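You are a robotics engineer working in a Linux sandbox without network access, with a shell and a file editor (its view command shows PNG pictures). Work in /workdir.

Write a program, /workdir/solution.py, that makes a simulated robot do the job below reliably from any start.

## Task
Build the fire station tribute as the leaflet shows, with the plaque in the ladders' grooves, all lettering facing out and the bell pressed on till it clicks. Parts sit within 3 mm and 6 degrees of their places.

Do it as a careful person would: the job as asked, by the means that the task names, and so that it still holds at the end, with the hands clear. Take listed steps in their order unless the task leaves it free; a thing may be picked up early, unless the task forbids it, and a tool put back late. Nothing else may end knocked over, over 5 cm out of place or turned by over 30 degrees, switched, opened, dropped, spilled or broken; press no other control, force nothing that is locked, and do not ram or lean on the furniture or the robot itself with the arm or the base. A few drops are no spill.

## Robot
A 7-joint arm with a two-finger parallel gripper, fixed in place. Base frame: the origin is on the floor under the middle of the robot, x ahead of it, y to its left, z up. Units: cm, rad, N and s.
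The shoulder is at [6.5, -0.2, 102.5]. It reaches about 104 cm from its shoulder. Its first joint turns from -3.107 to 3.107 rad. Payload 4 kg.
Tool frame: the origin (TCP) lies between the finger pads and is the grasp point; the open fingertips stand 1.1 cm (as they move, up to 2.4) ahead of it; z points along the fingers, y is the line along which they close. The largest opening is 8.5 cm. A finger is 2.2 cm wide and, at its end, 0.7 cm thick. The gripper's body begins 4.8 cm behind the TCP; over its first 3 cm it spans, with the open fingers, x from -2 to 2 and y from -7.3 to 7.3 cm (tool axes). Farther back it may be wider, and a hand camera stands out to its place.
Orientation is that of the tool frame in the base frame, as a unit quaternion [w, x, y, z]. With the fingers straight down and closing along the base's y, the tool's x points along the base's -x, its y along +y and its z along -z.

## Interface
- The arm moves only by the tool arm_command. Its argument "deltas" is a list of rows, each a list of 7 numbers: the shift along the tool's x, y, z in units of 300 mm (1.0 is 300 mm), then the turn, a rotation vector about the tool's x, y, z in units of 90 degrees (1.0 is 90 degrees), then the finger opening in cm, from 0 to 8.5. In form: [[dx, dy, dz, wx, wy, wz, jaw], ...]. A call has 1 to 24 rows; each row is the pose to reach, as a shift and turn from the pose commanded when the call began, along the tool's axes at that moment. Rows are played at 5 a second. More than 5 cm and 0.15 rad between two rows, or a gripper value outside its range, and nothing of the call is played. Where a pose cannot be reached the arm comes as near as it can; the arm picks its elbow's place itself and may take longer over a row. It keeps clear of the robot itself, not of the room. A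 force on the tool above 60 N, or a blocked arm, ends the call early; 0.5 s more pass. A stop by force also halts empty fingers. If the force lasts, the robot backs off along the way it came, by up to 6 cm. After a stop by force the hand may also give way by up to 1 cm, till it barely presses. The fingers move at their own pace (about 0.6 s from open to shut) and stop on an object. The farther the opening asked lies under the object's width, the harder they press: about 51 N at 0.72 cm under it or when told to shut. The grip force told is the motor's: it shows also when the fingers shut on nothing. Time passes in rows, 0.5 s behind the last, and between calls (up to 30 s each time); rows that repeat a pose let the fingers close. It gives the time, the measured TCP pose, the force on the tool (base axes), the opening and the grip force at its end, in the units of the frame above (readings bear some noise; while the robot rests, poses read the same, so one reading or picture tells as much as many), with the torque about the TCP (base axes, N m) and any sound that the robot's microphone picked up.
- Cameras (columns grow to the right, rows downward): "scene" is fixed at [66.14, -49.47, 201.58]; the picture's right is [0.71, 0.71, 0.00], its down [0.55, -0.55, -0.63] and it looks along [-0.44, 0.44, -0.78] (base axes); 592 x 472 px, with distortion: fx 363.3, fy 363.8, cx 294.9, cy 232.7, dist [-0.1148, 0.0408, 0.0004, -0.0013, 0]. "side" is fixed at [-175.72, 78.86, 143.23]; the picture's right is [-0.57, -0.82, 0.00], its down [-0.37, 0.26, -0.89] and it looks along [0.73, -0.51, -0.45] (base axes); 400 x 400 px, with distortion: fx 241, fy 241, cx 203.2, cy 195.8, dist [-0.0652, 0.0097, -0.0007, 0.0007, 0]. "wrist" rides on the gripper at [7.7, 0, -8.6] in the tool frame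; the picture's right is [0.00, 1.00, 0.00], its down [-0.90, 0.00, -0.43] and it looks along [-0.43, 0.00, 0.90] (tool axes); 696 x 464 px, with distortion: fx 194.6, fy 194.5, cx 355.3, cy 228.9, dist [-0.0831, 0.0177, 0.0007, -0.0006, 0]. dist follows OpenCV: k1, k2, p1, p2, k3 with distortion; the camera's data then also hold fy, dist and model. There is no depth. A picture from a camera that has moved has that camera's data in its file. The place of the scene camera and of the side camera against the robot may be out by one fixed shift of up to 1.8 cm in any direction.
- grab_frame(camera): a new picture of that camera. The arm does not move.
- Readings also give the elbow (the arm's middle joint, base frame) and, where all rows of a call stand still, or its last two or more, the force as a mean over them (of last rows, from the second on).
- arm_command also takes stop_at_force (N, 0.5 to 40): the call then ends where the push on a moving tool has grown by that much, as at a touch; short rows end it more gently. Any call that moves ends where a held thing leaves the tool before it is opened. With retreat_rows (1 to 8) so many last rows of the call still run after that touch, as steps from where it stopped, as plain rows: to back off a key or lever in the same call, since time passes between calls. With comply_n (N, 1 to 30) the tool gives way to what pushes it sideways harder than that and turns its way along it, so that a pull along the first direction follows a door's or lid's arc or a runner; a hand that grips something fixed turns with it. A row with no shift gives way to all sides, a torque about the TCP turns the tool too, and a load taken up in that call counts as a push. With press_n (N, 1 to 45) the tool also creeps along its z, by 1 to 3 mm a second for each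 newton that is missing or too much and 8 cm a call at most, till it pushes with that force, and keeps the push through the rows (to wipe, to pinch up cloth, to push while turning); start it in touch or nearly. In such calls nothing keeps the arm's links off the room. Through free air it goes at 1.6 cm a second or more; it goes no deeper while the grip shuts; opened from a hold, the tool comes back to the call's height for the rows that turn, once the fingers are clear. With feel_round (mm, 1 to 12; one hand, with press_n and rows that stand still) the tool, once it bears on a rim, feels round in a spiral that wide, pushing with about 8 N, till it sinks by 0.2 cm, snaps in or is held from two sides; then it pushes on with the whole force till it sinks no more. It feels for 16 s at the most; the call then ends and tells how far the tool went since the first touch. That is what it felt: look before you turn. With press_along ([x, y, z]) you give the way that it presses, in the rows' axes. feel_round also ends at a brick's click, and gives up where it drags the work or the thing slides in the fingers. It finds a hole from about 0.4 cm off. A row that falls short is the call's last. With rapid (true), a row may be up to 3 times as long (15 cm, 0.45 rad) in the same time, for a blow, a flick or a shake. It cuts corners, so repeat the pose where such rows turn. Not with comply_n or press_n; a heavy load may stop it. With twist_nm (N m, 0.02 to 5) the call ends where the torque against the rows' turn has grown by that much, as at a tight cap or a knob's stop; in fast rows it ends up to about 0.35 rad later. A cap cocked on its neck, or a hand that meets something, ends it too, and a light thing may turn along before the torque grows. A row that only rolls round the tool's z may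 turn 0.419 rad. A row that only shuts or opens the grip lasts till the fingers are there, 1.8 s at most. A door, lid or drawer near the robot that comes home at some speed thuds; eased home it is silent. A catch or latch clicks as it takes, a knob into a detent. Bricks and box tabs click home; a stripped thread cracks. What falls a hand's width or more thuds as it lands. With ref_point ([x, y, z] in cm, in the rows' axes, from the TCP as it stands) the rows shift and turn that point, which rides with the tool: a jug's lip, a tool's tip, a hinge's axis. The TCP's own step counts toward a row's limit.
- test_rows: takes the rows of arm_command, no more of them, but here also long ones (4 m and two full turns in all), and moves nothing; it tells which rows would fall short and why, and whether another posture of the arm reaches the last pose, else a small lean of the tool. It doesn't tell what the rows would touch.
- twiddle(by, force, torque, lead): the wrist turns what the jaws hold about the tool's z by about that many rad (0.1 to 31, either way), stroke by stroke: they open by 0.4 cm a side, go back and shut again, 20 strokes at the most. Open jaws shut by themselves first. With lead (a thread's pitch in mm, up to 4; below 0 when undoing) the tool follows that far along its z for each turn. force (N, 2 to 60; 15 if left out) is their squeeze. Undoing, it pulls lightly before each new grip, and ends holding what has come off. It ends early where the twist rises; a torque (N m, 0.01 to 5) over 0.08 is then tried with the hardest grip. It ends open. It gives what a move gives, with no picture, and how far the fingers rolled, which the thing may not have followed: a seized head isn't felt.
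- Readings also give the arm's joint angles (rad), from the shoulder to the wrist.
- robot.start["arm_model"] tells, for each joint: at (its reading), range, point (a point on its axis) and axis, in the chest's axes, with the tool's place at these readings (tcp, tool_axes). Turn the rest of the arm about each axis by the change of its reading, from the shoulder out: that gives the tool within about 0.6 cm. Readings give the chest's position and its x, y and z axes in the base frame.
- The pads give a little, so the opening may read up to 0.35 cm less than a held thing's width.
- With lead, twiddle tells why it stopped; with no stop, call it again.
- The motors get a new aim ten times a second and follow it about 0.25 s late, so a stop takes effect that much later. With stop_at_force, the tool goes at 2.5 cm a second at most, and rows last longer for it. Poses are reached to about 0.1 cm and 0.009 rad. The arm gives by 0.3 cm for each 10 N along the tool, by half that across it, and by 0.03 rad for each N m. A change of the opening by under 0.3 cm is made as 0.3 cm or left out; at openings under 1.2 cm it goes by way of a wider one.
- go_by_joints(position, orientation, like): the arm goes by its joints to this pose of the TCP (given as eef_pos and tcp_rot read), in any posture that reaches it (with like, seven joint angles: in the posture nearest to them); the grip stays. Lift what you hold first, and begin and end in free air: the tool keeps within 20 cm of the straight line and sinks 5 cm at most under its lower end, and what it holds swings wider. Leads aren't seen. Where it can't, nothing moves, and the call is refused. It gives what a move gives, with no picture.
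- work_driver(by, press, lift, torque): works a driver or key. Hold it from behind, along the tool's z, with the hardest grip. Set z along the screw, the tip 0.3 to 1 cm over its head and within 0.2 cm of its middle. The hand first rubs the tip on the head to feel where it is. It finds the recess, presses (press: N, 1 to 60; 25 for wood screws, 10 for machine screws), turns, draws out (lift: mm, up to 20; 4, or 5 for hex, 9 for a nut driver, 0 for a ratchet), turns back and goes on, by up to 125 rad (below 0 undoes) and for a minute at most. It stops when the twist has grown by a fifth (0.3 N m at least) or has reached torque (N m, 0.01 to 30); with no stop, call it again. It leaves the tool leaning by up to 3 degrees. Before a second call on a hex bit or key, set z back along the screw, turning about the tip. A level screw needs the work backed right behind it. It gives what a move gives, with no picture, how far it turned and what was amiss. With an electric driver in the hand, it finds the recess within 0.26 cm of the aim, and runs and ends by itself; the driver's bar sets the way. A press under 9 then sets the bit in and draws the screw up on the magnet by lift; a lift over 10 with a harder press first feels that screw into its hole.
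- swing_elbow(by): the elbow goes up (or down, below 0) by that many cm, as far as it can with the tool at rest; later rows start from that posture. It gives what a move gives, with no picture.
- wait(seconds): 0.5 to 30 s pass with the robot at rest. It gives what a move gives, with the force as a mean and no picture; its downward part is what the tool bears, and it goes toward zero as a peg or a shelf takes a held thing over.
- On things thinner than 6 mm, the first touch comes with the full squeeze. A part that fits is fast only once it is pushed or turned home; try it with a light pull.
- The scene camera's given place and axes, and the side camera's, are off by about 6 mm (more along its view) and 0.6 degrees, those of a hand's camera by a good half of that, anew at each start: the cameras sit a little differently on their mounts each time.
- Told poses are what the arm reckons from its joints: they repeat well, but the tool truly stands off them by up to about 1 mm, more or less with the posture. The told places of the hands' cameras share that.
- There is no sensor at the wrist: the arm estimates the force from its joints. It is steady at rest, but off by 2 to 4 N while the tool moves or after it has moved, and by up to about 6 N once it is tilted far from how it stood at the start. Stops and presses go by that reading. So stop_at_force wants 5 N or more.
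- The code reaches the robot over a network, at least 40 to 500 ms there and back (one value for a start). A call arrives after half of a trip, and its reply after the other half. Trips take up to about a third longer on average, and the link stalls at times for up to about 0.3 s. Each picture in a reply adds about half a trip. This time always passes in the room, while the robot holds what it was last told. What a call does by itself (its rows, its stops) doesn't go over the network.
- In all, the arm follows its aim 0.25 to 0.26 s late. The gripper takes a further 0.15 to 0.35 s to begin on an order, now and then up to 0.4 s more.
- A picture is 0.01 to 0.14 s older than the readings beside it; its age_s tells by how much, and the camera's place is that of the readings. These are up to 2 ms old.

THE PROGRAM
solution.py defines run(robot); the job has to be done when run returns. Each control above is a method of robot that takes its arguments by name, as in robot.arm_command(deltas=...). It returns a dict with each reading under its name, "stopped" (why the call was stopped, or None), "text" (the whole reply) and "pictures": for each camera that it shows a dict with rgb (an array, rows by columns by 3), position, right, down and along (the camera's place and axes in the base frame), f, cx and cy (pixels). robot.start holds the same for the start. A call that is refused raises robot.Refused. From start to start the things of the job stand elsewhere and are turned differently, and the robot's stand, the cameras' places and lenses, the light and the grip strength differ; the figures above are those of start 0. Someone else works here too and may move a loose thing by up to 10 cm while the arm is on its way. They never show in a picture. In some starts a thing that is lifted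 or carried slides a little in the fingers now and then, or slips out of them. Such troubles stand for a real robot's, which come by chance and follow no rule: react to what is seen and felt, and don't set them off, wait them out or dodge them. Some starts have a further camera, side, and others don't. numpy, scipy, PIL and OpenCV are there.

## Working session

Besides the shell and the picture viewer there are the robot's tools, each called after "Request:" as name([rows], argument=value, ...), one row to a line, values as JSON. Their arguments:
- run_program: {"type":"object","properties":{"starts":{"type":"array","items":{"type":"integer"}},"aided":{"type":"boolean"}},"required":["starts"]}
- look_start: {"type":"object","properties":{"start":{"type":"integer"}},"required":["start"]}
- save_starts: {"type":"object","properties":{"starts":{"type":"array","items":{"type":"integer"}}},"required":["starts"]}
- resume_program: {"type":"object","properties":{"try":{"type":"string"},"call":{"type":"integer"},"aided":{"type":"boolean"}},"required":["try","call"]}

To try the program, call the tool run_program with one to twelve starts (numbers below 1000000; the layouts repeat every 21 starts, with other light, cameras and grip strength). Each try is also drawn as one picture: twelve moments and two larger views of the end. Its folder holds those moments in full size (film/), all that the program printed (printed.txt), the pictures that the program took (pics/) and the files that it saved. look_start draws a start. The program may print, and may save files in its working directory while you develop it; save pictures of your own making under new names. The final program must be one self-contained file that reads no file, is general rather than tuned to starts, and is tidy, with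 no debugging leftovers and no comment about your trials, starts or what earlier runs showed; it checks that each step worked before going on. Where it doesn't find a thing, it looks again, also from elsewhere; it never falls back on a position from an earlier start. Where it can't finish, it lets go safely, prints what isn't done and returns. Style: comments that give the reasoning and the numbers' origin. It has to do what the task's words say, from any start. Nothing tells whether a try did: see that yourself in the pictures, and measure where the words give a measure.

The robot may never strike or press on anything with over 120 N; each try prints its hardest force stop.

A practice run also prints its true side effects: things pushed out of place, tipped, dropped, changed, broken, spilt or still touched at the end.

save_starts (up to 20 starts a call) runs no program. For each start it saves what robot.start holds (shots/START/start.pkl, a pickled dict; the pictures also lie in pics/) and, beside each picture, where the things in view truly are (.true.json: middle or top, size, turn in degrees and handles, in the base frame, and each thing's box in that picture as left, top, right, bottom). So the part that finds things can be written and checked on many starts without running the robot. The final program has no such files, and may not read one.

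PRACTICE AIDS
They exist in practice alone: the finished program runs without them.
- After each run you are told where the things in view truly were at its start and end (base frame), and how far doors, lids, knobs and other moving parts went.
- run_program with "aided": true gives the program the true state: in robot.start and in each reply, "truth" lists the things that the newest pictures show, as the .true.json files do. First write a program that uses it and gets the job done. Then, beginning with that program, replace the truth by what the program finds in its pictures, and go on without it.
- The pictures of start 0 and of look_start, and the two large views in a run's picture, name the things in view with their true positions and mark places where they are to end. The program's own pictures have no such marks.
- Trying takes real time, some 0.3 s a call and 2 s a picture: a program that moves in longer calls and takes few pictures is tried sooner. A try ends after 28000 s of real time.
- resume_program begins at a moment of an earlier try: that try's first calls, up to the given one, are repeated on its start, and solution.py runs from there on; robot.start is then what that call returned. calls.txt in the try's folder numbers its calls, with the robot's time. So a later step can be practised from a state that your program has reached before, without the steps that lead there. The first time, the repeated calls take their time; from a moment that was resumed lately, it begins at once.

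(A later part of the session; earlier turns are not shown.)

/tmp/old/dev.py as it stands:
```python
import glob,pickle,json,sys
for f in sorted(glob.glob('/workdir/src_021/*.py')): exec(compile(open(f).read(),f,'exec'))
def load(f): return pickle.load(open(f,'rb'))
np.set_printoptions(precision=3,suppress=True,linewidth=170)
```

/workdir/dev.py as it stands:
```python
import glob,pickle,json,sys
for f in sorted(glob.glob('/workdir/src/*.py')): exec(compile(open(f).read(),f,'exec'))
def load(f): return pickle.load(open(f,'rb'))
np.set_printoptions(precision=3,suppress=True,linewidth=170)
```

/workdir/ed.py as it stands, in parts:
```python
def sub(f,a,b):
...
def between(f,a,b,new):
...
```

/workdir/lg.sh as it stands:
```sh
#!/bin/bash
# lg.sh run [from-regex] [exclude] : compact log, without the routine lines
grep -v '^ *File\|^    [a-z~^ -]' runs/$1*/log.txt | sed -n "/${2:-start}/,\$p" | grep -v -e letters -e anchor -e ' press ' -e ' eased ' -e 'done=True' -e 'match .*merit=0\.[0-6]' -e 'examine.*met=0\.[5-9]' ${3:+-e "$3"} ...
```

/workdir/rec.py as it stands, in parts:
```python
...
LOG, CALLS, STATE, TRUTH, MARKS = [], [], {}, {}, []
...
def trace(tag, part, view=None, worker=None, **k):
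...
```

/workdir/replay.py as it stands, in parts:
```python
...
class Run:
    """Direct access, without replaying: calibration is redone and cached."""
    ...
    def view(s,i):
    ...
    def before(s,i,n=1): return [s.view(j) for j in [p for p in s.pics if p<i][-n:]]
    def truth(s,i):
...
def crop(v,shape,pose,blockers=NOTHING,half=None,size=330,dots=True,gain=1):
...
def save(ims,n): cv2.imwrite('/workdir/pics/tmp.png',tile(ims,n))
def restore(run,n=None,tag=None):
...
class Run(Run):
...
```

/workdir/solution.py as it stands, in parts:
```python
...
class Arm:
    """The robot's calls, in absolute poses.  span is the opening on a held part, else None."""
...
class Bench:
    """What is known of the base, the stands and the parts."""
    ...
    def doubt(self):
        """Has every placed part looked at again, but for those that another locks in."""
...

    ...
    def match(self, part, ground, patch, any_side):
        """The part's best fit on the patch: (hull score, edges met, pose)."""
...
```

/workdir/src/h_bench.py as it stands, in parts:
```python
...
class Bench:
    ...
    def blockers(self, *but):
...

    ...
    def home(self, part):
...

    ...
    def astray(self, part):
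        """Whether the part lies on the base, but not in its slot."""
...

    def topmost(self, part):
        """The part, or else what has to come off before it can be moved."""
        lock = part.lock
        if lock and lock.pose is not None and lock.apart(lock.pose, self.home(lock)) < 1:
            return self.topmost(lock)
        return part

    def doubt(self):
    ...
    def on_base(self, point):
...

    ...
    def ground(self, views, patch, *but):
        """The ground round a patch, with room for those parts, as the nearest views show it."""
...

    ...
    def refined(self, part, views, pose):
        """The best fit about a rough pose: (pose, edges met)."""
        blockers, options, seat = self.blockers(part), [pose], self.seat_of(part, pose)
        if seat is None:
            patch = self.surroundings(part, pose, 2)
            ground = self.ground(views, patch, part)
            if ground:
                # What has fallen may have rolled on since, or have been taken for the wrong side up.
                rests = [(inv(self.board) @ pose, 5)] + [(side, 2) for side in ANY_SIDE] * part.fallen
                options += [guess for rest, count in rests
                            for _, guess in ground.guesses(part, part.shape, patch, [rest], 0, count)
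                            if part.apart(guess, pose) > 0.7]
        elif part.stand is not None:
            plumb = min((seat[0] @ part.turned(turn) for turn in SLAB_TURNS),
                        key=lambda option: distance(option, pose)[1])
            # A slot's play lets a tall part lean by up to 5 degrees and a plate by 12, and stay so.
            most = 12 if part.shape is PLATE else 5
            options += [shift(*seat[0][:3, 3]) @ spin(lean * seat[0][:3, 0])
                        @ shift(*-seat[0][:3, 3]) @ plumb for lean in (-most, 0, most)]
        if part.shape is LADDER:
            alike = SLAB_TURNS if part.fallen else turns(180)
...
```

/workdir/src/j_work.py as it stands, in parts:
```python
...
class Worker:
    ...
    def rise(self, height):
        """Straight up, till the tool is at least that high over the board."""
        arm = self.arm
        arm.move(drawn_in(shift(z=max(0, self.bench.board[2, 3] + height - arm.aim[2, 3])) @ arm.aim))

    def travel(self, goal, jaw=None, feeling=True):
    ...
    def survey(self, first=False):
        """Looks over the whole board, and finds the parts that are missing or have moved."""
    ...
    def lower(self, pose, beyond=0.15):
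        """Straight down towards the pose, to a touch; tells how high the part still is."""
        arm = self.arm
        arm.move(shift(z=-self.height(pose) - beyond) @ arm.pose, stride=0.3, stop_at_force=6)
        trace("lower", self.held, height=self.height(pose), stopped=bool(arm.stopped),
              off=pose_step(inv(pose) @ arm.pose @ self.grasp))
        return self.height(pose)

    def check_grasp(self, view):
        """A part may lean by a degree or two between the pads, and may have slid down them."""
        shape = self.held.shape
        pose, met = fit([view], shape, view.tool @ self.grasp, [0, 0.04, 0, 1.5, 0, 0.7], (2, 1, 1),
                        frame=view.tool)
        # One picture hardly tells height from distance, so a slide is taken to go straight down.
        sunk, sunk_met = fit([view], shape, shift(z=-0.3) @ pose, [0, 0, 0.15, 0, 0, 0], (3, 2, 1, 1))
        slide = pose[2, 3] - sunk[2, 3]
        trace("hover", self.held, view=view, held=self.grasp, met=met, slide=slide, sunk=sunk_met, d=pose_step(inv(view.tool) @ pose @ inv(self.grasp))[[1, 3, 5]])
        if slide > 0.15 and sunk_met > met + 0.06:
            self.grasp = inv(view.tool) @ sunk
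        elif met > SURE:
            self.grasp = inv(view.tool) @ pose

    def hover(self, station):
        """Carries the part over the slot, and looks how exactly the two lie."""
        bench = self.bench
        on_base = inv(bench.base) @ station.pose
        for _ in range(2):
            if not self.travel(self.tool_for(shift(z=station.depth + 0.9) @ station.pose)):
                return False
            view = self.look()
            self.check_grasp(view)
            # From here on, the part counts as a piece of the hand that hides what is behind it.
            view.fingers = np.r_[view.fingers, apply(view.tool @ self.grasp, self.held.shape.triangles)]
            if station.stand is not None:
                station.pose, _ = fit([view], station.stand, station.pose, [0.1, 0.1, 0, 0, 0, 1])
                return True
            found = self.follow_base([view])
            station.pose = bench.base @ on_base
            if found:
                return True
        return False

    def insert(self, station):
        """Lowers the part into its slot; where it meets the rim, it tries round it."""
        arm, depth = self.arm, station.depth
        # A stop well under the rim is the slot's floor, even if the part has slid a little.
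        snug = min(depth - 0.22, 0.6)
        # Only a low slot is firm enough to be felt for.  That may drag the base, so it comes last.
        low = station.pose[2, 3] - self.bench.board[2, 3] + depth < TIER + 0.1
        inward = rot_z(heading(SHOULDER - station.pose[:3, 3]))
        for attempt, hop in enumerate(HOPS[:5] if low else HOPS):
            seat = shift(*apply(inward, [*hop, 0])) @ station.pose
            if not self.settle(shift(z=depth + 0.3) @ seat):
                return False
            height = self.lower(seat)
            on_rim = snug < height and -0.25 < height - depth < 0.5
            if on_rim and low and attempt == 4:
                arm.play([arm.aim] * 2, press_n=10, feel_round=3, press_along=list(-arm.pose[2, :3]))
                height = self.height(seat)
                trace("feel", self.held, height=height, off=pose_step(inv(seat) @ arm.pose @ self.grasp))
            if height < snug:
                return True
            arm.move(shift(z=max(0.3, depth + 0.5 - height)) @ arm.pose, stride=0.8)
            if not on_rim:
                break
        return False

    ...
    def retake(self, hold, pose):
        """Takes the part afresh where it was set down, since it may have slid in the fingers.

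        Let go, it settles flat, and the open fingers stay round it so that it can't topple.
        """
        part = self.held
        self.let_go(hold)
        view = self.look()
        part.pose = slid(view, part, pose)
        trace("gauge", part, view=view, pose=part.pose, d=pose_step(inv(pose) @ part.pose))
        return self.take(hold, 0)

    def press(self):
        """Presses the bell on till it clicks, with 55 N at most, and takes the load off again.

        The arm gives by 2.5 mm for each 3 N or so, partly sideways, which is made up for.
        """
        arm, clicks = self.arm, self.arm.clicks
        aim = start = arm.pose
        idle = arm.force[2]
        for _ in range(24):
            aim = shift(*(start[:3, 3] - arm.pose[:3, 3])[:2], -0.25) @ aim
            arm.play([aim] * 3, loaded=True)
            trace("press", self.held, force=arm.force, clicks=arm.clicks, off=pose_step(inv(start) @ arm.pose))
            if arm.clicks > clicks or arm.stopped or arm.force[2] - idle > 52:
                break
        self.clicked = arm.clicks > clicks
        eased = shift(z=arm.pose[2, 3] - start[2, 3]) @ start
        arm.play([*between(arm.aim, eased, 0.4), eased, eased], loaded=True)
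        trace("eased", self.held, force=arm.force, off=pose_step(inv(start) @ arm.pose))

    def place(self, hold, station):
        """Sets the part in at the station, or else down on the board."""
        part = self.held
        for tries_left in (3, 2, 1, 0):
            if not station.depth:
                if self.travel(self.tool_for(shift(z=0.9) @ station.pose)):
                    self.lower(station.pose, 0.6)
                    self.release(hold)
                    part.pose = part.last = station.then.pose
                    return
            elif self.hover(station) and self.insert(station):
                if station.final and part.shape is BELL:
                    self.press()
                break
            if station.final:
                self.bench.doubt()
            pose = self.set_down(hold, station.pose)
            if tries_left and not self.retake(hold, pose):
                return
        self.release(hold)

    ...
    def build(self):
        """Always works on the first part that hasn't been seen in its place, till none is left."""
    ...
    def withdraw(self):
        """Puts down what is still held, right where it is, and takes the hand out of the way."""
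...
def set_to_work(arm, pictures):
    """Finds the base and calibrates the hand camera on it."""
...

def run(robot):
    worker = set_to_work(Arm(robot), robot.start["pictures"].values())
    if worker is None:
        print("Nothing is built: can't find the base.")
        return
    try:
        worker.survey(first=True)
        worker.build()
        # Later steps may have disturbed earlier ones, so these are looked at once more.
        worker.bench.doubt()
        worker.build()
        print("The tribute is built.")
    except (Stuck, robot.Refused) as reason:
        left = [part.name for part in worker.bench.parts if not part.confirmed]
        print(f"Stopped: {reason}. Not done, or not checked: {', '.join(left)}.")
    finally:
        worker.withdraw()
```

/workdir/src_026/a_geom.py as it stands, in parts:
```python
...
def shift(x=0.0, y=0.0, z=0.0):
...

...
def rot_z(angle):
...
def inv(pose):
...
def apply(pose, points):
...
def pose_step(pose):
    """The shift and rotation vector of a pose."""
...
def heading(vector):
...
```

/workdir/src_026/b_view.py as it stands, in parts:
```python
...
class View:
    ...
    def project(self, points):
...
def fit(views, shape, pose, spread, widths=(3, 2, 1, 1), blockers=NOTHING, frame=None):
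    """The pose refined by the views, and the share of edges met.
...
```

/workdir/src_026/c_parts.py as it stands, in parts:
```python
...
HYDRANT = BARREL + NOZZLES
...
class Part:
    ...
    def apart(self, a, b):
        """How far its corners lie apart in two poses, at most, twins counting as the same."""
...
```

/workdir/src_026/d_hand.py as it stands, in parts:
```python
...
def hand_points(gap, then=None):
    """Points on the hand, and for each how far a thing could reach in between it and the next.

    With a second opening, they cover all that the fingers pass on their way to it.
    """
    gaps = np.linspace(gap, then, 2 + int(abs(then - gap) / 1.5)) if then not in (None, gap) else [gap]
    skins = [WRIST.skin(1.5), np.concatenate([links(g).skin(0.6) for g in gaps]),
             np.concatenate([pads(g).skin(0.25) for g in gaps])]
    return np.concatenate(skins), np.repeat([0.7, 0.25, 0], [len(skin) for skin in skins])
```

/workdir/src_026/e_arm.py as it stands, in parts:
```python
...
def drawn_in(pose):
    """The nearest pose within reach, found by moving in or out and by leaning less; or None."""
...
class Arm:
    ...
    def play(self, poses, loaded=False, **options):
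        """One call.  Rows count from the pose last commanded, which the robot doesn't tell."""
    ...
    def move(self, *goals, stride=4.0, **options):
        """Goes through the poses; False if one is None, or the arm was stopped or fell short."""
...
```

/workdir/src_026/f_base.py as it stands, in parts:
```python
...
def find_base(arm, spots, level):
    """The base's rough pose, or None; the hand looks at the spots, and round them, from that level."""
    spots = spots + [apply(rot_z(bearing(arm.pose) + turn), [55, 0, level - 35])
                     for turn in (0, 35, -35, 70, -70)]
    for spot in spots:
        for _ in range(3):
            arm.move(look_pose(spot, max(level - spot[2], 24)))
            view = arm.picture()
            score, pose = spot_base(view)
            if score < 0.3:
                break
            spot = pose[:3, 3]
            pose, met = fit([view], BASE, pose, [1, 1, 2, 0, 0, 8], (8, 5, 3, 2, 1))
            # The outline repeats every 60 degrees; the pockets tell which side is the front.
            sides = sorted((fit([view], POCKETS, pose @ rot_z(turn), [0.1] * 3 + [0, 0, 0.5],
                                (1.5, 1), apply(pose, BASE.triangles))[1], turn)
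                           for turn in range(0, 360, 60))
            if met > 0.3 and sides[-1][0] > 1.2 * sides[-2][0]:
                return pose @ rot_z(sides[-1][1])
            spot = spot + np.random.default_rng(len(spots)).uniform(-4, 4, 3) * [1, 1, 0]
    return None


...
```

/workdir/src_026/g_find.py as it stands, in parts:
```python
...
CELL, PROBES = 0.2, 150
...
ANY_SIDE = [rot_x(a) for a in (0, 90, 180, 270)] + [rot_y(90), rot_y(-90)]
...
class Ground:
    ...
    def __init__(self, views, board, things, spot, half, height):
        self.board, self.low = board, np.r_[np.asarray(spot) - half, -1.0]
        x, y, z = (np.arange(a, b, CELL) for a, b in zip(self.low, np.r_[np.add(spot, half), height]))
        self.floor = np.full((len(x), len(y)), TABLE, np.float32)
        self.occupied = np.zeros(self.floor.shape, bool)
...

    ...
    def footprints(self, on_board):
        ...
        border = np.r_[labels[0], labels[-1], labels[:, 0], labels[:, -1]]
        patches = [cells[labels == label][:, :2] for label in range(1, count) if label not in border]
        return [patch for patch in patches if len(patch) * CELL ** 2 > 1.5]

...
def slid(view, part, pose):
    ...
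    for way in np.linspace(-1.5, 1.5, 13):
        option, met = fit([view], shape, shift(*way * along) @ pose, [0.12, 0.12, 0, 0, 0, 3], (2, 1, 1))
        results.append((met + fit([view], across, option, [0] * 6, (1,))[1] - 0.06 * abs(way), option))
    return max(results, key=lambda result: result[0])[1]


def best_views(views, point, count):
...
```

```bash
cd /workdir && cat > q.py <<'E'
from ed import *
sub('h_bench.py','''        if lock and lock.pose is not None and lock.apart(lock.pose, self.home(lock)) < 1:
            return self.topmost(lock)
        return part
''','''        on_base = lock and lock.pose is not None and self.on_base(lock.centre)
        return self.topmost(lock) if on_base and not self.astray(lock) else part
''')
sub('d_hand.py','''    gaps = np.linspace(gap, then, 2 + int(abs(then - gap) / 1.5)) if then not in (None, gap) else [gap]
''','''    gaps = [gap]
    if then not in (None, gap):
        gaps = np.linspace(gap, then, 2 + int(abs(then - gap) / 1.5))
''')
sub('f_base.py','''"""The base's rough pose, or None; the hand looks at the spots, and round them, from that level."""''',
 '''"""The base's rough pose, or None; from that level the hand looks at the spots and round it."""''')
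sub('g_find.py','''        x, y, z = (np.arange(a, b, CELL) for a, b in zip(self.low, np.r_[np.add(spot, half), height]))
''','''        high = np.r_[np.add(spot, half), height]
        x, y, z = (np.arange(a, b, CELL) for a, b in zip(self.low, high))
''')
sub('g_find.py','''        patches = [cells[labels == label][:, :2] for label in range(1, count) if label not in border]
''','''        patches = [cells[labels == i][:, :2] for i in range(1, count) if i not in border]
''')
sub('g_find.py','''        option, met = fit([view], shape, shift(*way * along) @ pose, [0.12, 0.12, 0, 0, 0, 3], (2, 1, 1))
        results.append((met + fit([view], across, option, [0] * 6, (1,))[1] - 0.06 * abs(way), option))
''','''        option, met = fit([view], shape, shift(*way * along) @ pose, [0.12, 0.12, 0, 0, 0, 3],
                          (2, 1, 1))
        met += fit([view], across, option, [0] * 6, (1,))[1]
        results.append((met - 0.06 * abs(way), option))
''')
between('h_bench.py','''                # What has fallen may have rolled on since''','''        elif part.stand is not None:''','''                # What has fallen may have rolled on, or have been taken for the wrong side up.
                rests = [(inv(self.board) @ pose, 5)]
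                rests += [(side, 2) for side in ANY_SIDE] * part.fallen
                for rest, count in rests:
                    guesses = ground.guesses(part, part.shape, patch, [rest], 0, count)
                    options += [guess for _, guess in guesses if part.apart(guess, pose) > 0.7]
''')
sub('j_work.py','''        arm = self.arm
        arm.move(drawn_in(shift(z=max(0, self.bench.board[2, 3] + height - arm.aim[2, 3])) @ arm.aim))
''','''        arm, level = self.arm, self.bench.board[2, 3] + height
        arm.move(drawn_in(shift(z=max(0, level - arm.aim[2, 3])) @ arm.aim))
''')
sub('j_work.py','''[0, 0, 0.15, 0, 0, 0], (3, 2, 1, 1))''','''[0, 0, 0.15, 0, 0, 0],
                             (3, 2, 1, 1))''')
sub('j_work.py','''            view.fingers = np.r_[view.fingers, apply(view.tool @ self.grasp, self.held.shape.triangles)]
''','''            carried = apply(view.tool @ self.grasp, self.held.shape.triangles)
            view.fingers = np.r_[view.fingers, carried]
''')
sub('j_work.py','''                arm.play([arm.aim] * 2, press_n=10, feel_round=3, press_along=list(-arm.pose[2, :3]))
''','''                downwards = list(-arm.pose[2, :3])
                arm.play([arm.aim] * 2, press_n=10, feel_round=3, press_along=downwards)
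''')
E
python q.py; awk 'length>100 && !/trace\(/ {print FILENAME": "FNR": "length}' src/*.py; python -m pyflakes --version; python -m pycodestyle --version; python -c "
import pickle,glob
c=pickle.load(open(glob.glob('runs/026_start65*/calls.pkl')[0],'rb'))
print(c[5][2].keys()); print(c[5][2]['text'][:900])
"
```

```text
dict_keys(['stopped', 'text', 't', 'eef_pos', 'tcp_rot', 'force', 'mean force', 'moment', 'finger_gap', 'finger_force', 'joint angles', 'elbow', "joints allow a turn about the tool's z of", 'chest position', 'chest axes', 'truth', 'pictures'])
t: 16.0
eef_pos: [48.11, 45.34, 90.22]
tcp_rot: [0.001, 0.916, 0.401, 0.0]
force: [-1.9, 0.7, -0.4]
mean force: [-1.54, 0.82, -0.96]
moment: [0.17, -0.23, -0.01]
finger_gap: 8.53
finger_force: 0.0
joint angles: [0.805, 0.855, -0.038, 1.005, 0.031, 1.281, -0.012]
elbow: [28.42, 22.49, 130.1]
joints allow a turn about the tool's z of: [3.491, -3.491]
chest position: [0.0, -0.01, 102.48]
chest axes: [[1.0, 0.0, 0.0], [0.0, 1.0, 0.0], [0.0, 0.0, 1.0]]
python3.13: No module named pyflakes
python3.13: No module named pycodestyle
```

```bash
cd /workdir && grep -h -o 'heard=[a-z, ]*' runs/02[0-6]*/log.txt | sort | uniq -c; for f in runs/02[2-6]*/log.txt; do grep ' press ' $f | sed 's/.*force=\[//; s/\].*//' | awk -v f=${f:5:11} 'NR==1{a=$3} {p=l; l=$3} END{printf "%s n=%d first=%.0f prev=%.0f last=%.0f | ", f, NR, a, p, l}'; done | fold -w 200
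```

```text
     35 heard=
     33 heard=snap stopped
      9 heard=thud stopped
      1 heard=thud, thud stopped
023_start22 n=9 first=5 prev=25 last=29 | 023_start24 n=12 first=6 prev=31 last=33 | 023_start27 n=9 first=5 prev=27 last=31 | 023_start31 n=5 first=8 prev=16 last=19 | 023_start36 n=12 first=4 prev=3
1 last=33 | 023_start39 n=8 first=6 prev=22 last=25 | 024_start42 n=11 first=4 prev=31 last=34 | 024_start43 n=9 first=6 prev=28 last=31 | 024_start44 n=7 first=4 prev=18 last=20 | 024_start45 n=10 fi
rst=6 prev=27 last=29 | 024_start46 n=6 first=8 prev=19 last=22 | 024_start47 n=5 first=6 prev=14 last=16 | 024_start48 n=9 first=2 prev=26 last=30 | 024_start49 n=7 first=3 prev=19 last=21 | 024_star
t51 n=10 first=5 prev=30 last=31 | 024_start53 n=10 first=6 prev=30 last=31 | 024_start54 n=10 first=6 prev=29 last=32 | 024_start56 n=8 first=5 prev=24 last=26 | 025_start57 n=0 first=0 prev=0 last=0
 | 025_start58 n=0 first=0 prev=0 last=0 | 025_start59 n=6 first=4 prev=17 last=19 | 025_start60 n=0 first=0 prev=0 last=0 | 026_start61 n=9 first=8 prev=26 last=29 | 026_start63 n=8 first=7 prev=23 l
ast=25 | 026_start64 n=0 first=0 prev=0 last=0 | 026_start65 n=11 first=6 prev=31 last=34 | 026_start66 n=11 first=5 prev=28 last=31 | 026_start67 n=8 first=6 prev=23 last=23 | 
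```

```bash
cd /workdir && cat > q.py <<'E'
from ed import *
between('j_work.py','''    def press(self):''','''        eased = shift(''','''    def press(self, clicks):
        """Presses the bell on till a new click is heard, with 55 N at most, and eases off again.

        The arm gives by 2.5 mm for each 3 N or so, partly sideways, which is made up for.
        """
        arm = self.arm
        aim = start = arm.pose
        idle = arm.force[2]
        for _ in range(24):
            if arm.clicks > clicks:
                break
            aim = shift(*(start[:3, 3] - arm.pose[:3, 3])[:2], -0.25) @ aim
            arm.play([aim] * 3, loaded=True)
            trace("press", self.held, force=arm.force, clicks=arm.clicks, off=pose_step(inv(start) @ arm.pose))
            if arm.stopped or arm.force[2] - idle > 52:
                break
        self.clicked = arm.clicks > clicks
''')
sub('j_work.py','''        part = self.held
        for tries_left in (3, 2, 1, 0):''','''        part, clicks = self.held, self.arm.clicks
        for tries_left in (3, 2, 1, 0):''')
sub('j_work.py','self.press()','self.press(clicks)')
between('j_work.py','''def run(robot):''',None,'''def run(robot):
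    worker = set_to_work(Arm(robot), robot.start["pictures"].values())
    if worker is None:
        print("Nothing is built: can't find the base.")
        return
    try:
        worker.survey(first=True)
        worker.build()
        # Later steps may have disturbed earlier ones, so these are looked at once more.
        worker.bench.doubt()
        worker.build()
        print("The tribute is built.")
    except Exception as reason:                 # whatever it is, the hand must let go and clear
        left = [part.name for part in worker.bench.parts if not part.confirmed]
        print(f"Stopped: {reason}. Not done, or not checked: {', '.join(left)}.")
        trace("STUCK", None, why=traceback.format_exc())
    worker.withdraw()
''')
s=open('src/a_geom.py').read()
open('src/a_geom.py','w').write('''"""Builds the fire station tribute, going by the hand camera and by touch.

The fixed cameras only show roughly where the red base is.  The hand camera is calibrated on the
base, and then looks over the board.  Each part has a small solid model whose edges are fitted to
close pictures, which is fine enough for slots with under a millimetre of play.

The parts go in in the leaflet's order.  For each, a planner finds a hold that has room both where
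the part is and at its place, with stops on the way if it has to be turned over.  The part is
lowered to a touch, and the work goes on only once it has been seen in its place.  What has been
moved or has fallen is searched for, and taken from wherever it lies.
"""

'''+s)
E
python q.py
cat >> sab.py <<'E'


def knock(names, after):
    """Pretends that a placed part is out of place once a later one is in."""
    in_place, state = Bench.in_place, {}

    def bad(self, part):
        by = {p.name: p for p in self.parts}
        name = names[int(abs(STATE['w'].offset[:3, 3]).sum() * 1e6) % len(names)]
        if by[after].confirmed and 'picks' not in state:
            state['picks'] = by[name].picks; by[name].confirmed = False
            trace('sabotage', by[name])
        if part.name == name and state.get('picks') == part.picks:
            return False
        return in_place(self, part)
    Bench.in_place = bad
E
cat > fin.py <<'E'
"""Builds the final solution.py: the sources without their trace lines."""
import glob, re, ast, sys
text=''.join(open(f).read() for f in sorted(glob.glob('/workdir/src/*.py')))
text=''.join(l for l in text.splitlines(True) if not re.match(r'\s*trace\(',l))
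assert 'trace' not in text
tree=ast.parse(text)
for i,l in enumerate(text.splitlines(),1):
    if len(l)>100 or l!=l.rstrip(): print('long',i,l)
names=[n.id for n in ast.walk(tree) if isinstance(n,ast.Name) and isinstance(n.ctx,ast.Load)]+[n.attr for n in ast.walk(tree) if isinstance(n,ast.Attribute) and isinstance(n.ctx,ast.Load)]
for n in ast.walk(tree):
    if isinstance(n,(ast.FunctionDef,ast.ClassDef)) and n.name not in names and not n.name.startswith('__'): print('unused def',n.name)
    if isinstance(n,ast.Attribute) and isinstance(n.ctx,ast.Store) and n.attr not in names: print('unused attr',n.attr)
    if isinstance(n,ast.alias) and (n.asname or n.name) not in names: print('unused import',n.name)
    if isinstance(n,(ast.FunctionDef,ast.Module)):
        loads={m.id for m in ast.walk(n) if isinstance(m,ast.Name) and isinstance(m.ctx,ast.Load)}
        st={m.id for m in ast.walk(n) if isinstance(m,ast.Name) and isinstance(m.ctx,ast.Store)}
        if isinstance(n,ast.FunctionDef): st|={a.arg for a in n.args.args}
        for u in st-loads-{'_','self'}: print('unused',getattr(n,'name','module'),u)
open(sys.argv[1],'w').write(text); print(len(text.splitlines()),'lines')
E
python fin.py /tmp/final.py; ./mk.sh "rec.py sab.py" "knock(['digit 4','hydrant','digit 2','right ladder'], 'plaque')"
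```

```text
Traceback (most recent call last):
  File "/workdir/fin.py", line 6, in <module>
    tree=ast.parse(text)
IndentationError: unexpected indent
```

```bash
cd /workdir && python - <<'E'
from ed import *
sub('j_work.py','''stopped=bool(arm.stopped),
              off=''','''stopped=bool(arm.stopped), off=''')
E
python fin.py /tmp/final.py; ./mk.sh "rec.py sab.py" "knock(['digit 4','hydrant','digit 2','right ladder'], 'plaque')"
```

```text
unused def run
2223 lines
```

Request:
run_program(starts=[61,63,65,66], aided=true)

```text
start 61: the program ran to its end; ended at 1669 s after 690 calls; force stops 0; side effects: none; picture: runs/027_start61/film.png
truly, at the start (base frame, cm): black name plate middle [40.9, 55.7, 76.4], turned -45.0 degrees; gold name plate middle [31.0, 45.8, 76.4], turned -45.0 degrees; white name plate middle [35.9, 50.8, 76.4], turned -45.0 degrees; gold number two block middle [33.0, 61.3, 75.6], turned 70.0 degrees; gold number four block middle [76.1, 17.4, 75.6], turned 136.0 degrees; grooved model ladder middle [72.0, 30.3, 79.7], turned -45.0 degrees; grooved model ladder middle [77.3, 25.0, 79.7], turned -45.0 degrees; finished plaque middle [68.4, 21.1, 78.6], turned -45.0 degrees; red top beam middle [26.7, 40.6, 75.9], turned -60.0 degrees; yellow model hydrant middle [40.5, 46.6, 77.6], turned -173.0 degrees; gold model bell middle [44.2, 30.9, 76.3], turned -79.0 degrees; blue project board middle [53.2, 36.3, 75.1], turned -45.0 degrees; large red hexagon base middle [56.1, 39.1, 76.4], turned -45.0 degrees
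truly, at the end (base frame, cm): black name plate middle [48.7, 41.1, 76.9], turned -105.0 degrees; gold name plate middle [50.7, 33.8, 76.9], turned -45.0 degrees; white name plate middle [58.0, 31.8, 76.9], turned 15.0 degrees; gold number two block middle [52.0, 37.3, 78.2], turned -45.0 degrees; gold number four block middle [54.3, 35.0, 78.2], turned -45.0 degrees; grooved model ladder middle [54.4, 43.0, 81.3], turned -45.0 degrees; grooved model ladder middle [60.0, 37.5, 81.3], turned 135.0 degrees; finished plaque middle [57.2, 40.2, 81.6], turned -45.0 degrees; red top beam middle [57.2, 40.3, 86.5], turned 135.0 degrees; yellow model hydrant middle [51.0, 41.6, 80.0], turned -163.0 degrees; gold model bell middle [57.2, 40.3, 88.3], turned -60.0 degrees; large red hexagon base middle [56.1, 39.1, 76.4], turned -45.0 degrees; blue project board middle [53.2, 36.3, 75.1], turned -45.0 degrees; leaflet middle [75.2, 58.2, 87.3], turned -35.0 degrees
The tribute is built.
cpu 183 {'lost': 3, 'doubt': 3, 'moved': 5, 'square': 1, 'clear': 2, 'plan': 17}

start 63: the program ran to its end; ended at 1308 s after 601 calls; force stops 0; side effects: none; picture: runs/027_start63/film.png
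truly, at the start (base frame, cm): black name plate middle [33.8, 62.8, 76.4], turned -45.0 degrees; gold name plate middle [23.9, 52.9, 76.4], turned -45.0 degrees; white name plate middle [28.8, 57.8, 76.4], turned -45.0 degrees; gold number two block middle [15.5, 53.2, 75.6], turned -93.0 degrees; gold number four block middle [62.8, 21.1, 75.6], turned 107.0 degrees; grooved model ladder middle [64.9, 37.3, 79.7], turned -45.0 degrees; grooved model ladder middle [70.2, 32.0, 79.7], turned -45.0 degrees; finished plaque middle [61.4, 28.2, 78.6], turned -45.0 degrees; red top beam middle [52.3, 16.1, 75.9], turned -50.0 degrees; yellow model hydrant middle [34.3, 67.1, 77.6], turned 33.0 degrees; gold model bell middle [35.3, 38.7, 76.3], turned 127.0 degrees
truly, at the end (base frame, cm): black name plate middle [41.7, 48.2, 76.9], turned -105.0 degrees; gold name plate middle [43.6, 40.8, 76.9], turned -45.0 degrees; white name plate middle [50.9, 38.9, 76.9], turned 16.0 degrees; gold number two block middle [44.9, 44.3, 78.2], turned -45.0 degrees; gold number four block middle [47.2, 42.0, 78.2], turned -45.0 degrees; grooved model ladder middle [47.4, 50.0, 81.3], turned -45.0 degrees; grooved model ladder middle [52.9, 44.5, 81.3], turned 135.0 degrees; finished plaque middle [50.1, 47.3, 81.6], turned -45.0 degrees; red top beam middle [50.2, 47.3, 86.5], turned 135.0 degrees; yellow model hydrant middle [44.0, 48.5, 80.0], turned -43.0 degrees; gold model bell middle [50.2, 47.3, 88.3], turned 101.0 degrees; large red hexagon base middle [49.0, 46.2, 76.4], turned -45.0 degrees; blue project board middle [46.2, 43.4, 75.1], turned -45.0 degrees; leaflet middle [63.3, 69.3, 87.3], turned -49.0 degrees
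The tribute is built.
cpu 144 {'lost': 2, 'doubt': 2, 'moved': 2, 'square': 1, 'clear': 2, 'plan': 16}

start 65: the program ran to its end; ended at 1496 s after 589 calls; force stops 0; side effects: none; picture: runs/027_start65/film.png
truly, at the start (base frame, cm): black name plate middle [33.8, 62.8, 76.4], turned -45.0 degrees; gold name plate middle [23.9, 52.9, 76.4], turned -45.0 degrees; white name plate middle [28.8, 57.8, 76.4], turned -45.0 degrees; gold number two block middle [19.1, 59.8, 75.6], turned 109.0 degrees; gold number four block middle [24.7, 40.6, 75.3], turned -28.0 degrees; grooved model ladder middle [64.9, 37.3, 79.7], turned -45.0 degrees; grooved model ladder middle [70.2, 32.0, 79.7], turned -45.0 degrees; finished plaque middle [61.4, 28.2, 78.6], turned -45.0 degrees; red top beam middle [44.6, 31.1, 75.9], turned -70.0 degrees; yellow model hydrant middle [32.8, 71.8, 77.6], turned -147.0 degrees; gold model bell middle [55.5, 18.0, 76.3], turned 95.0 degrees; large red hexagon base middle [49.0, 46.2, 76.4], turned -45.0 degrees; blue project board middle [46.2, 43.4, 75.1], turned -45.0 degrees
truly, at the end (base frame, cm): black name plate middle [41.6, 48.2, 76.9], turned -105.0 degrees; gold name plate middle [43.6, 40.8, 76.9], turned -45.0 degrees; white name plate middle [50.9, 38.8, 76.9], turned 15.0 degrees; gold number two block middle [44.9, 44.3, 78.2], turned -45.0 degrees; gold number four block middle [47.2, 42.1, 78.2], turned -45.0 degrees; grooved model ladder middle [52.9, 44.6, 81.3], turned 135.0 degrees; grooved model ladder middle [47.4, 50.1, 81.3], turned -45.0 degrees; finished plaque middle [50.1, 47.3, 81.6], turned -45.0 degrees; red top beam middle [50.1, 47.4, 86.5], turned -45.0 degrees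; yellow model hydrant middle [44.0, 48.7, 80.0], turned -163.0 degrees; gold model bell middle [50.1, 47.4, 88.3], turned 113.0 degrees; large red hexagon base middle [49.0, 46.2, 76.4], turned -45.0 degrees; blue project board middle [46.2, 43.4, 75.1], turned -45.0 degrees; leaflet middle [66.7, 67.7, 87.3], turned -40.0 degrees
The tribute is built.
cpu 125 {'doubt': 2, 'square': 1, 'clear': 2, 'plan': 18}

start 66: the program ran to its end; ended at 2298 s after 932 calls; force stops 0; side effects: none; picture: runs/027_start66/film.png
truly, at the start (base frame, cm): black name plate middle [40.9, 62.8, 76.4], turned -45.0 degrees; gold name plate middle [31.0, 52.9, 76.4], turned -45.0 degrees; white name plate middle [35.9, 57.8, 76.4], turned -45.0 degrees; gold number two block middle [33.5, 54.9, 75.6], turned -123.0 degrees; gold number four block middle [38.6, 33.9, 75.4], turned -22.0 degrees; grooved model ladder middle [72.0, 37.3, 79.7], turned -45.0 degrees; grooved model ladder middle [77.3, 32.0, 79.7], turned -45.0 degrees; finished plaque middle [68.4, 28.2, 78.6], turned -45.0 degrees; red top beam middle [73.3, 19.7, 75.9], turned -102.0 degrees; yellow model hydrant middle [45.6, 54.4, 77.6], turned 9.0 degrees; gold model bell middle [52.7, 22.9, 76.3], turned -83.0 degrees; blue project board middle [53.2, 43.4, 75.1], turned -45.0 degrees; large red hexagon base middle [56.1, 46.2, 76.4], turned -45.0 degrees
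truly, at the end (base frame, cm): black name plate middle [48.8, 48.2, 76.9], turned -105.0 degrees; gold name plate middle [50.7, 40.8, 76.9], turned -45.0 degrees; white name plate middle [58.0, 38.9, 76.9], turned 15.0 degrees; gold number two block middle [52.0, 44.4, 78.2], turned -45.0 degrees; gold number four block middle [54.3, 42.1, 78.2], turned -44.0 degrees; grooved model ladder middle [54.4, 50.1, 81.3], turned -45.0 degrees; grooved model ladder middle [60.0, 44.6, 81.3], turned 135.0 degrees; finished plaque middle [57.2, 47.3, 81.6], turned -45.0 degrees; red top beam middle [57.2, 47.3, 86.5], turned 135.0 degrees; yellow model hydrant middle [51.0, 48.5, 80.0], turned -42.0 degrees; gold model bell middle [57.2, 47.3, 88.3], turned -93.0 degrees; large red hexagon base middle [56.1, 46.2, 76.4], turned -45.0 degrees; blue project board middle [53.2, 43.4, 75.1], turned -45.0 degrees; leaflet middle [77.9, 60.8, 87.3], turned -40.0 degrees
The tribute is built.
cpu 197 {'dropped': 2, 'gauge': 3, 'feel': 1, 'doubt': 1, 'square': 2, 'clear': 2, 'plan': 24}
```

```bash
cd /workdir && for s in 61 63 65 66; do echo "== $s"; W=125 ./lg.sh 027_start$s start 'hover\|lower\|grip \|before\|examine\|match\|upright\|seen' | grep -v ' plan .*final' | head -40; done
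```

```text
== 61
 17 start met=.61
 297 digit 4 sabotage 
 322 digit 4 doubt err[.13 .02 -.03] yaw0 tilt0 off=[-.01 0 0 0 0 -.09]
 326 beam clear 
 330 beam plan w=1.8 tip=[0 0 .3] lean=[0, 0] to=board up=[0 0 1.]
 343 square joints=[-3.32 54.89 -49.62 89.32 47.21 58.5 -36.78]
 350 plaque clear 
 354 plaque plan w=.4 tip=[0 0 5.2] lean=[0, 0] to=slot up=[0 0 1.]
 465 plaque lost lost=['right ladder']
 488 plaque lost lost=['right ladder']
 512 plaque doubt err[.12 .01 -.09] yaw-0 tilt1 off=[-.21 -.07 .34 -.14 .67 -.25]
 540 black lost lost=['right ladder']
 585 hydrant doubt err[.31 -.11 .02] yaw-118 tilt0 off=[.01 -.06 0 0 0 124.06]
 653 event heard=snap stopped= guard=None
== 63
 17 start met=.55
 260 square joints=[21.49 66.58 -64.57 46.01 48.19 87.32 73.22]
 302 right ladder sabotage 
 326 right ladder doubt err[-.16 .17 0 ] yaw0 tilt0 off=[-.02 .05 0 0 0 .16]
 330 beam clear 
 334 beam plan w=1.8 tip=[0 0 .3] lean=[0, 0] to=board up=[0 0 1.]
 353 plaque clear 
 357 plaque plan w=.4 tip=[0 0 5.2] lean=[0, 0] to=slot up=[0 0 1.]
 409 white lost lost=['left ladder']
 445 hydrant lost lost=['left ladder']
 559 event heard=snap stopped= guard=None
 593 hydrant doubt err[-.1 .36 .05] yaw-118 tilt0 off=[.03 .05 0 0 0 -115.99]
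== 65
 17 start met=.65
 171 digit 4 plan w=2.5 tip=[0 -.65 .6 ] lean=[25, 0] to=board up=[0 0 1.]
 210 square joints=[22.92 59.42 -48.87 71.79 44.98 67.32 60.91]
 336 digit 4 sabotage 
 359 digit 4 doubt err[.03 .06 -.06] yaw-0 tilt0 off=[.03 .01 0 0 -.01 .1 ]
 363 beam clear 
 367 beam plan w=1.8 tip=[0 0 .3] lean=[0, 0] to=board up=[0 0 1.]
 386 plaque clear 
 390 plaque plan w=.4 tip=[0 0 5.2] lean=[0, 0] to=slot up=[0 0 1.]
 457 hydrant doubt err[.23 -.19 -.01] yaw-118 tilt0 off=[.04 .04 0 -.01 0 124.03]
 552 event heard=snap stopped= guard=None
== 66
 18 start met=.59
 147 digit 4 plan w=2.5 tip=[0 -.75 .88] lean=[18, 30] to=board up=[0 0 1.]
 248 right ladder plan w=2.2 tip=[0 .31 7.64] lean=[15, 15] to=slot up=[0 0 1.]
 332 event heard=thud stopped=stopped in row 9: the held thing left the tool; the commanded pose is guard=None
 332 plaque dropped z=18.53
 334 square joints=[38.62 65.32 66. 14.73 -60.68 108.12 -69.9 ]
 393 plaque plan w=.4 tip=[-1.16 0 6.09] lean=[15, 15] to=board up=[1. 0 0]
 412 plaque plan w=.4 tip=[-.6 0 5.36] lean=[60, 30] to=slot up=[0 0 1.]
 464 plaque gauge err[.52 -.22 -.05] yaw0 tilt4 d=[.48 0 0 0 0 .21]
 468 event heard=None stopped=stopped in row 4: the held thing left the tool; the commanded pose is guard=None
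 468 plaque dropped z=17.83
 527 plaque plan w=6.1 tip=[0 .42 5.45] lean=[30, 30] to=board up=[0 1. 0]
 545 plaque plan w=6.1 tip=[0 .82 5.85] lean=[60, 30] to=slot up=[0 0 1.]
 562 square joints=[30.31 45.72 22.57 90.53 -63.2 33.29 -102.27]
 608 right ladder sabotage 
 634 right ladder doubt err[0 -.01 -.05] yaw1 tilt0 off=[-.05 -.02 0 0 0 .54]
 638 beam clear 
 642 beam plan w=1.8 tip=[0 0 .3] lean=[0, 0] to=board up=[0 0 1.]
 660 plaque clear 
 664 plaque plan w=.4 tip=[0 0 3.8] lean=[0, 0] to=slot up=[0 0 1.]
 685 plaque gauge err[-.3 .8 -.05] yaw4 tilt3 d=[-.74 -.02 0 0 0 3.59]
 729 plaque feel height=1.23 off=[.19 -.1 1.3 -.16 -1.15 -1.36]
 735 plaque gauge err[-.08 -.09 -.05] yaw0 tilt1 d=[.68 -.14 0 0 0 .77]
 894 event heard=snap stopped= guard=None
```

View /workdir/runs/027_start66/film.png

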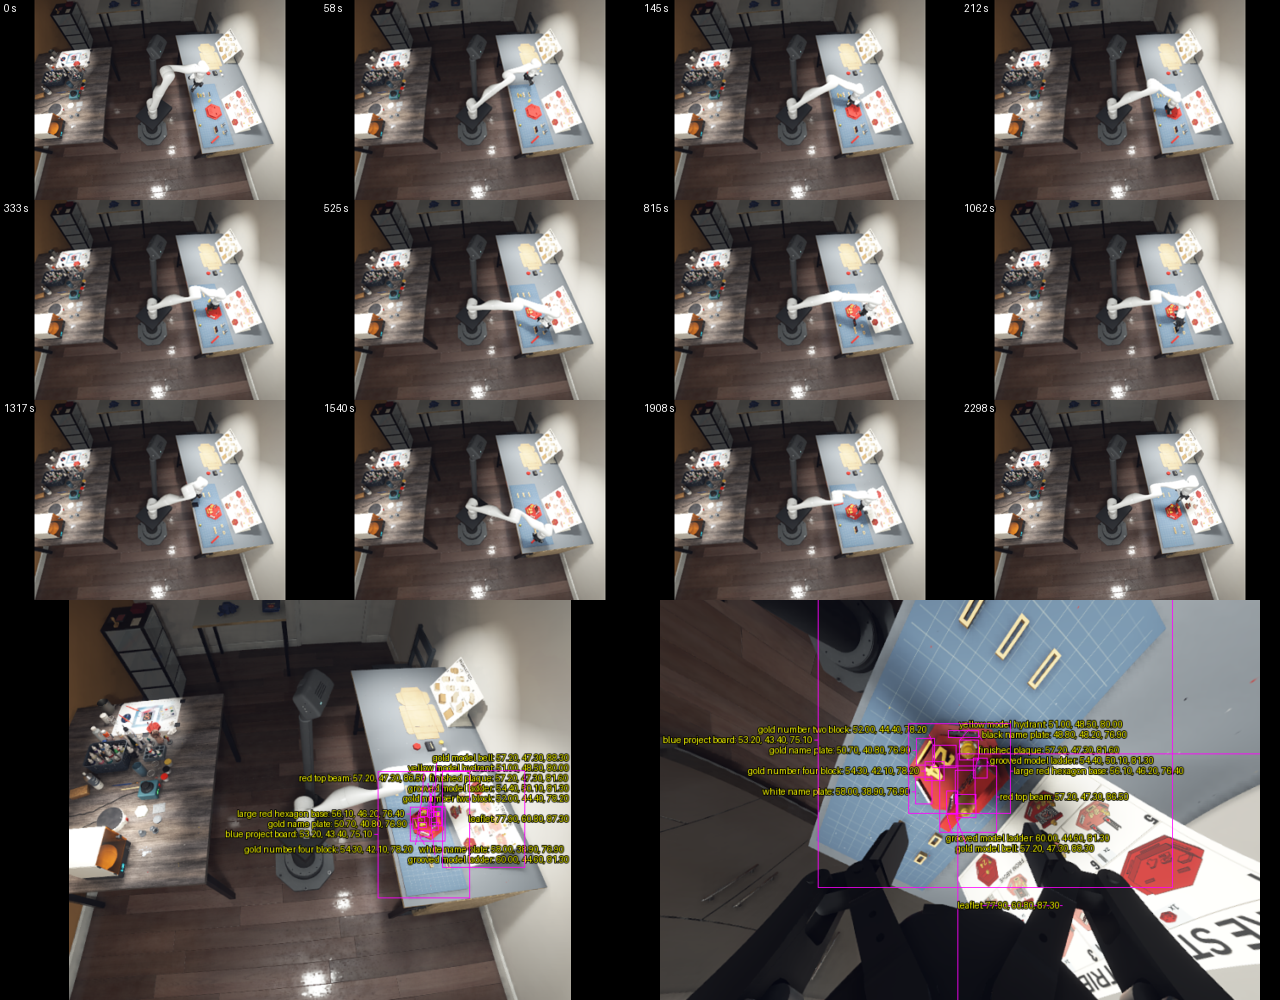

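```bash
cd /workdir && cat > q.py <<'E'
from replay import *
import re
for d in sorted(glob.glob('runs/02[3-7]_*')):
    try: L=open(d+'/log.txt').read().splitlines()
    except Exception: continue
    seen=[l for l in L if l[5:12]=='hydrant' and (' seen ' in l or ' doubt ' in l or ' before ' in l)]
    out=[]
    for l in seen:
        m=re.search(r'yaw(-?\d+) tilt(\d+)',l)
        if not m or int(m[2])>5: continue
        e=(int(m[1])+60)%120-60
        o=re.search(r'off=\[([^\]]*)\]',l)
        v=o[1].split() if o else []
        if len(v)==6:
            meas=(float(v[5])+60)%120-60; out.append(f'S(meas{meas:.0f},true{meas-e:.0f})')
        else: out.append(f"{'b' if ' before ' in l else 'p'}{e}")
    print(d[5:],' '.join(out))
E
python q.py; grep -h 'ladder *moved' runs/02[3-7]*/log.txt | wc -l; grep 'ladder *moved' runs/02[3-7]*/log.txt | cut -c6-110
```

```text
023_start22 p-3 b-2 S(meas6,true2) S(meas1,true2) S(meas2,true2) S(meas2,true2) S(meas1,true2)
023_start24 p-2 b-2 S(meas6,true3) S(meas1,true3) S(meas4,true3) S(meas2,true2) S(meas3,true3)
023_start27 p-4 b-4 S(meas2,true4) S(meas4,true4)
023_start31 p-2 b-2 S(meas3,true3) S(meas6,true3) S(meas3,true3)
023_start36 p-3 b-3 S(meas3,true4) S(meas4,true4)
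023_start39 p4 b3 S(meas-5,true-4) S(meas-2,true-3) S(meas-2,true-3)
024_start42 p-1 b-1 S(meas-1,true1) S(meas2,true1)
024_start43 p-1 b0 S(meas-0,true-0) S(meas-1,true0)
024_start44 p2 b2 S(meas-5,true-3) S(meas-2,true-2) S(meas-6,true-3) S(meas-0,true-2)
024_start45 p-1 b-1 S(meas1,true1) S(meas2,true1) S(meas1,true1)
024_start46 p-3 b-2 S(meas2,true2) S(meas1,true2)
024_start47 p-3 b-2 S(meas1,true2) S(meas-0,true2) S(meas4,true3)
024_start48 p0 b-1 S(meas3,true1) S(meas3,true1)
024_start49 p-3 b-3 S(meas0,true2) S(meas3,true2)
024_start51 p-3 b-2 S(meas0,true3) S(meas2,true3) S(meas1,true3)
024_start53 p-3 b-3 S(meas-0,true2) S(meas-0,true3)
024_start54 p1 b0 S(meas2,true-0) S(meas2,true1)
024_start56 p-4 b-4 S(meas3,true3) S(meas3,true4)
025_start57 p-3 b-3 p1 b1 S(meas-1,true-1) S(meas0,true-2) S(meas-0,true-1) S(meas-1,true-1) S(meas-1,true-2) S(meas-2,true-2) S(meas0,true-1) S(meas-1,true-1)
025_start58 p-5 b-4 p1 b0 S(meas2,true-0) S(meas-0,true-0) S(meas0,true0) S(meas-0,true-0) S(meas-1,true-0) S(meas-1,true0) S(meas-2,true0) S(meas-0,true-0)
025_start59 p-4 b-3 p-2 b-1 S(meas1,true1) S(meas0,true1) S(meas0,true1) S(meas-0,true1) S(meas1,true1) S(meas-0,true1) S(meas2,true1) S(meas1,true1)
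025_start60 p1 b1 p-1 b-1 S(meas-0,true3) S(meas-1,true3) S(meas0,true2) S(meas1,true3) S(meas0,true2) S(meas-0,true3)
026_start61 p-4 b-3 p-1 b0 S(meas-2,true0) S(meas-0,true-0) S(meas1,true-0) S(meas-1,true-0)
026_start63 p-3 b-2 p1 b1 S(meas-2,true-1) S(meas-3,true-1) S(meas-3,true-1)
026_start64 p-2 b-1
026_start65 p0 b0 S(meas-1,true-0) S(meas-2,true-0) S(meas0,true0) S(meas1,true-0) S(meas-0,true-0)
026_start66 p-1 b-1 S(meas1,true1) S(meas-1,true0) S(meas0,true0) S(meas0,true0)
026_start67 p-2 b-2 p5 b4 S(meas-5,true-3) p-1 b-1 S(meas-1,true1) S(meas4,true0) S(meas2,true1) S(meas-2,true0) S(meas-1,true1) S(meas-2,true0)
027_start61 p-2 b-2 S(meas3,true2) S(meas2,true2) S(meas4,true2) S(meas2,true2) S(meas3,true2)
027_start63 p-4 b-3 S(meas4,true2) S(meas2,true2) S(meas4,true2) S(meas2,true2)
027_start65 p-2 b-2 S(meas-1,true2) S(meas4,true2) S(meas2,true2) S(meas-1,true2)
027_start66 p-2 b-3 S(meas2,true3) S(meas2,true3) S(meas2,true3) S(meas3,true3) S(meas1,true3) S(meas2,true3)
9
025_start57/log.txt: 868 left ladder  moved    shade=0.17 seen=0.79
026_start63/log.txt: 465 left ladder  moved    shade=0.25 seen=1.88
027_start61/log.txt: 465 right ladder moved    shade=0.3 seen=1.72
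027_start61/log.txt: 484 left ladder  moved    shade=0.33 seen=2.1
027_start61/log.txt: 488 right ladder moved    shade=0.31 seen=1.75
027_start61/log.txt: 540 right ladder moved    shade=0.35 seen=1.52
027_start61/log.txt: 559 left ladder  moved    shade=0.31 seen=4.43
027_start63/log.txt: 409 left ladder  moved    shade=0.19 seen=1.38
027_start63/log.txt: 445 left ladder  moved    shade=0.18 seen=1.88
```

```bash
cd /workdir && cat > t20.py <<'E'
"""Hydrant data set: close views with the true heading."""
from replay import *
D=[]
for d in sorted(glob.glob('runs/02[3-7]_*')):
    run=d[5:]
    try: M=load(d+'/marks.pkl')
    except Exception: continue
    ms=[m for m in M if m['tag']=='seen' and m['part']=='hydrant']
    if not ms: continue
    r=None
    for kind,m in (('loose',ms[0]),('seated',next((m for m in ms if m['pose'][2,3]>m['base'][2,3]+2 and m['pose'][2,2]>.99),None))):
        if m is None or m['pose'][2,2]<.99: continue
        if r is None: r=Run(run,m['n'],'seen')
        b,_=restore(run,m['n'],'seen'); r.bench=b
        p=b.parts[5]; t=[t for t in r.truth(m['n']-1) if 'hydrant' in t['name']]
        if not t: continue
        vs=r.before(m['n'],2)
        for v in vs:
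            c=v.project(p.centre).astype(int)
            v.layers=[l.astype(np.float16) if i in (0,2,7) else None for i,l in enumerate(v.layers)]; v.rgb=v.rgb.astype(np.uint8)
        D.append(dict(run=run,kind=kind,views=vs,pose=m['pose'],yaw=t[0]['yaw'],blockers=b.blockers(p)))
pickle.dump(D,open('hyd.pkl','wb')); print(len(D))
E
python t20.py; cat > q.py <<'E'
from replay import *
D=load('hyd.pkl'); ims=[]
for d in [d for d in D if d['kind']=='loose'][2:8:2]:
    e=(heading(d['pose'][:3,0])-d['yaw']+60)%120-60
    print(d['run'],round(e,1))
    for v in d['views']:
        v.rgb=v.rgb.astype(np.float32)
        ims+=[crop(v,HYDRANT,d['pose']@rot_z(-e),half=3,dots=k) for k in (False,True)]
save(ims,4)
E
python q.py
```

```text
63
023_start27 -3.9
023_start36 -2.7
024_start42 -0.9
```

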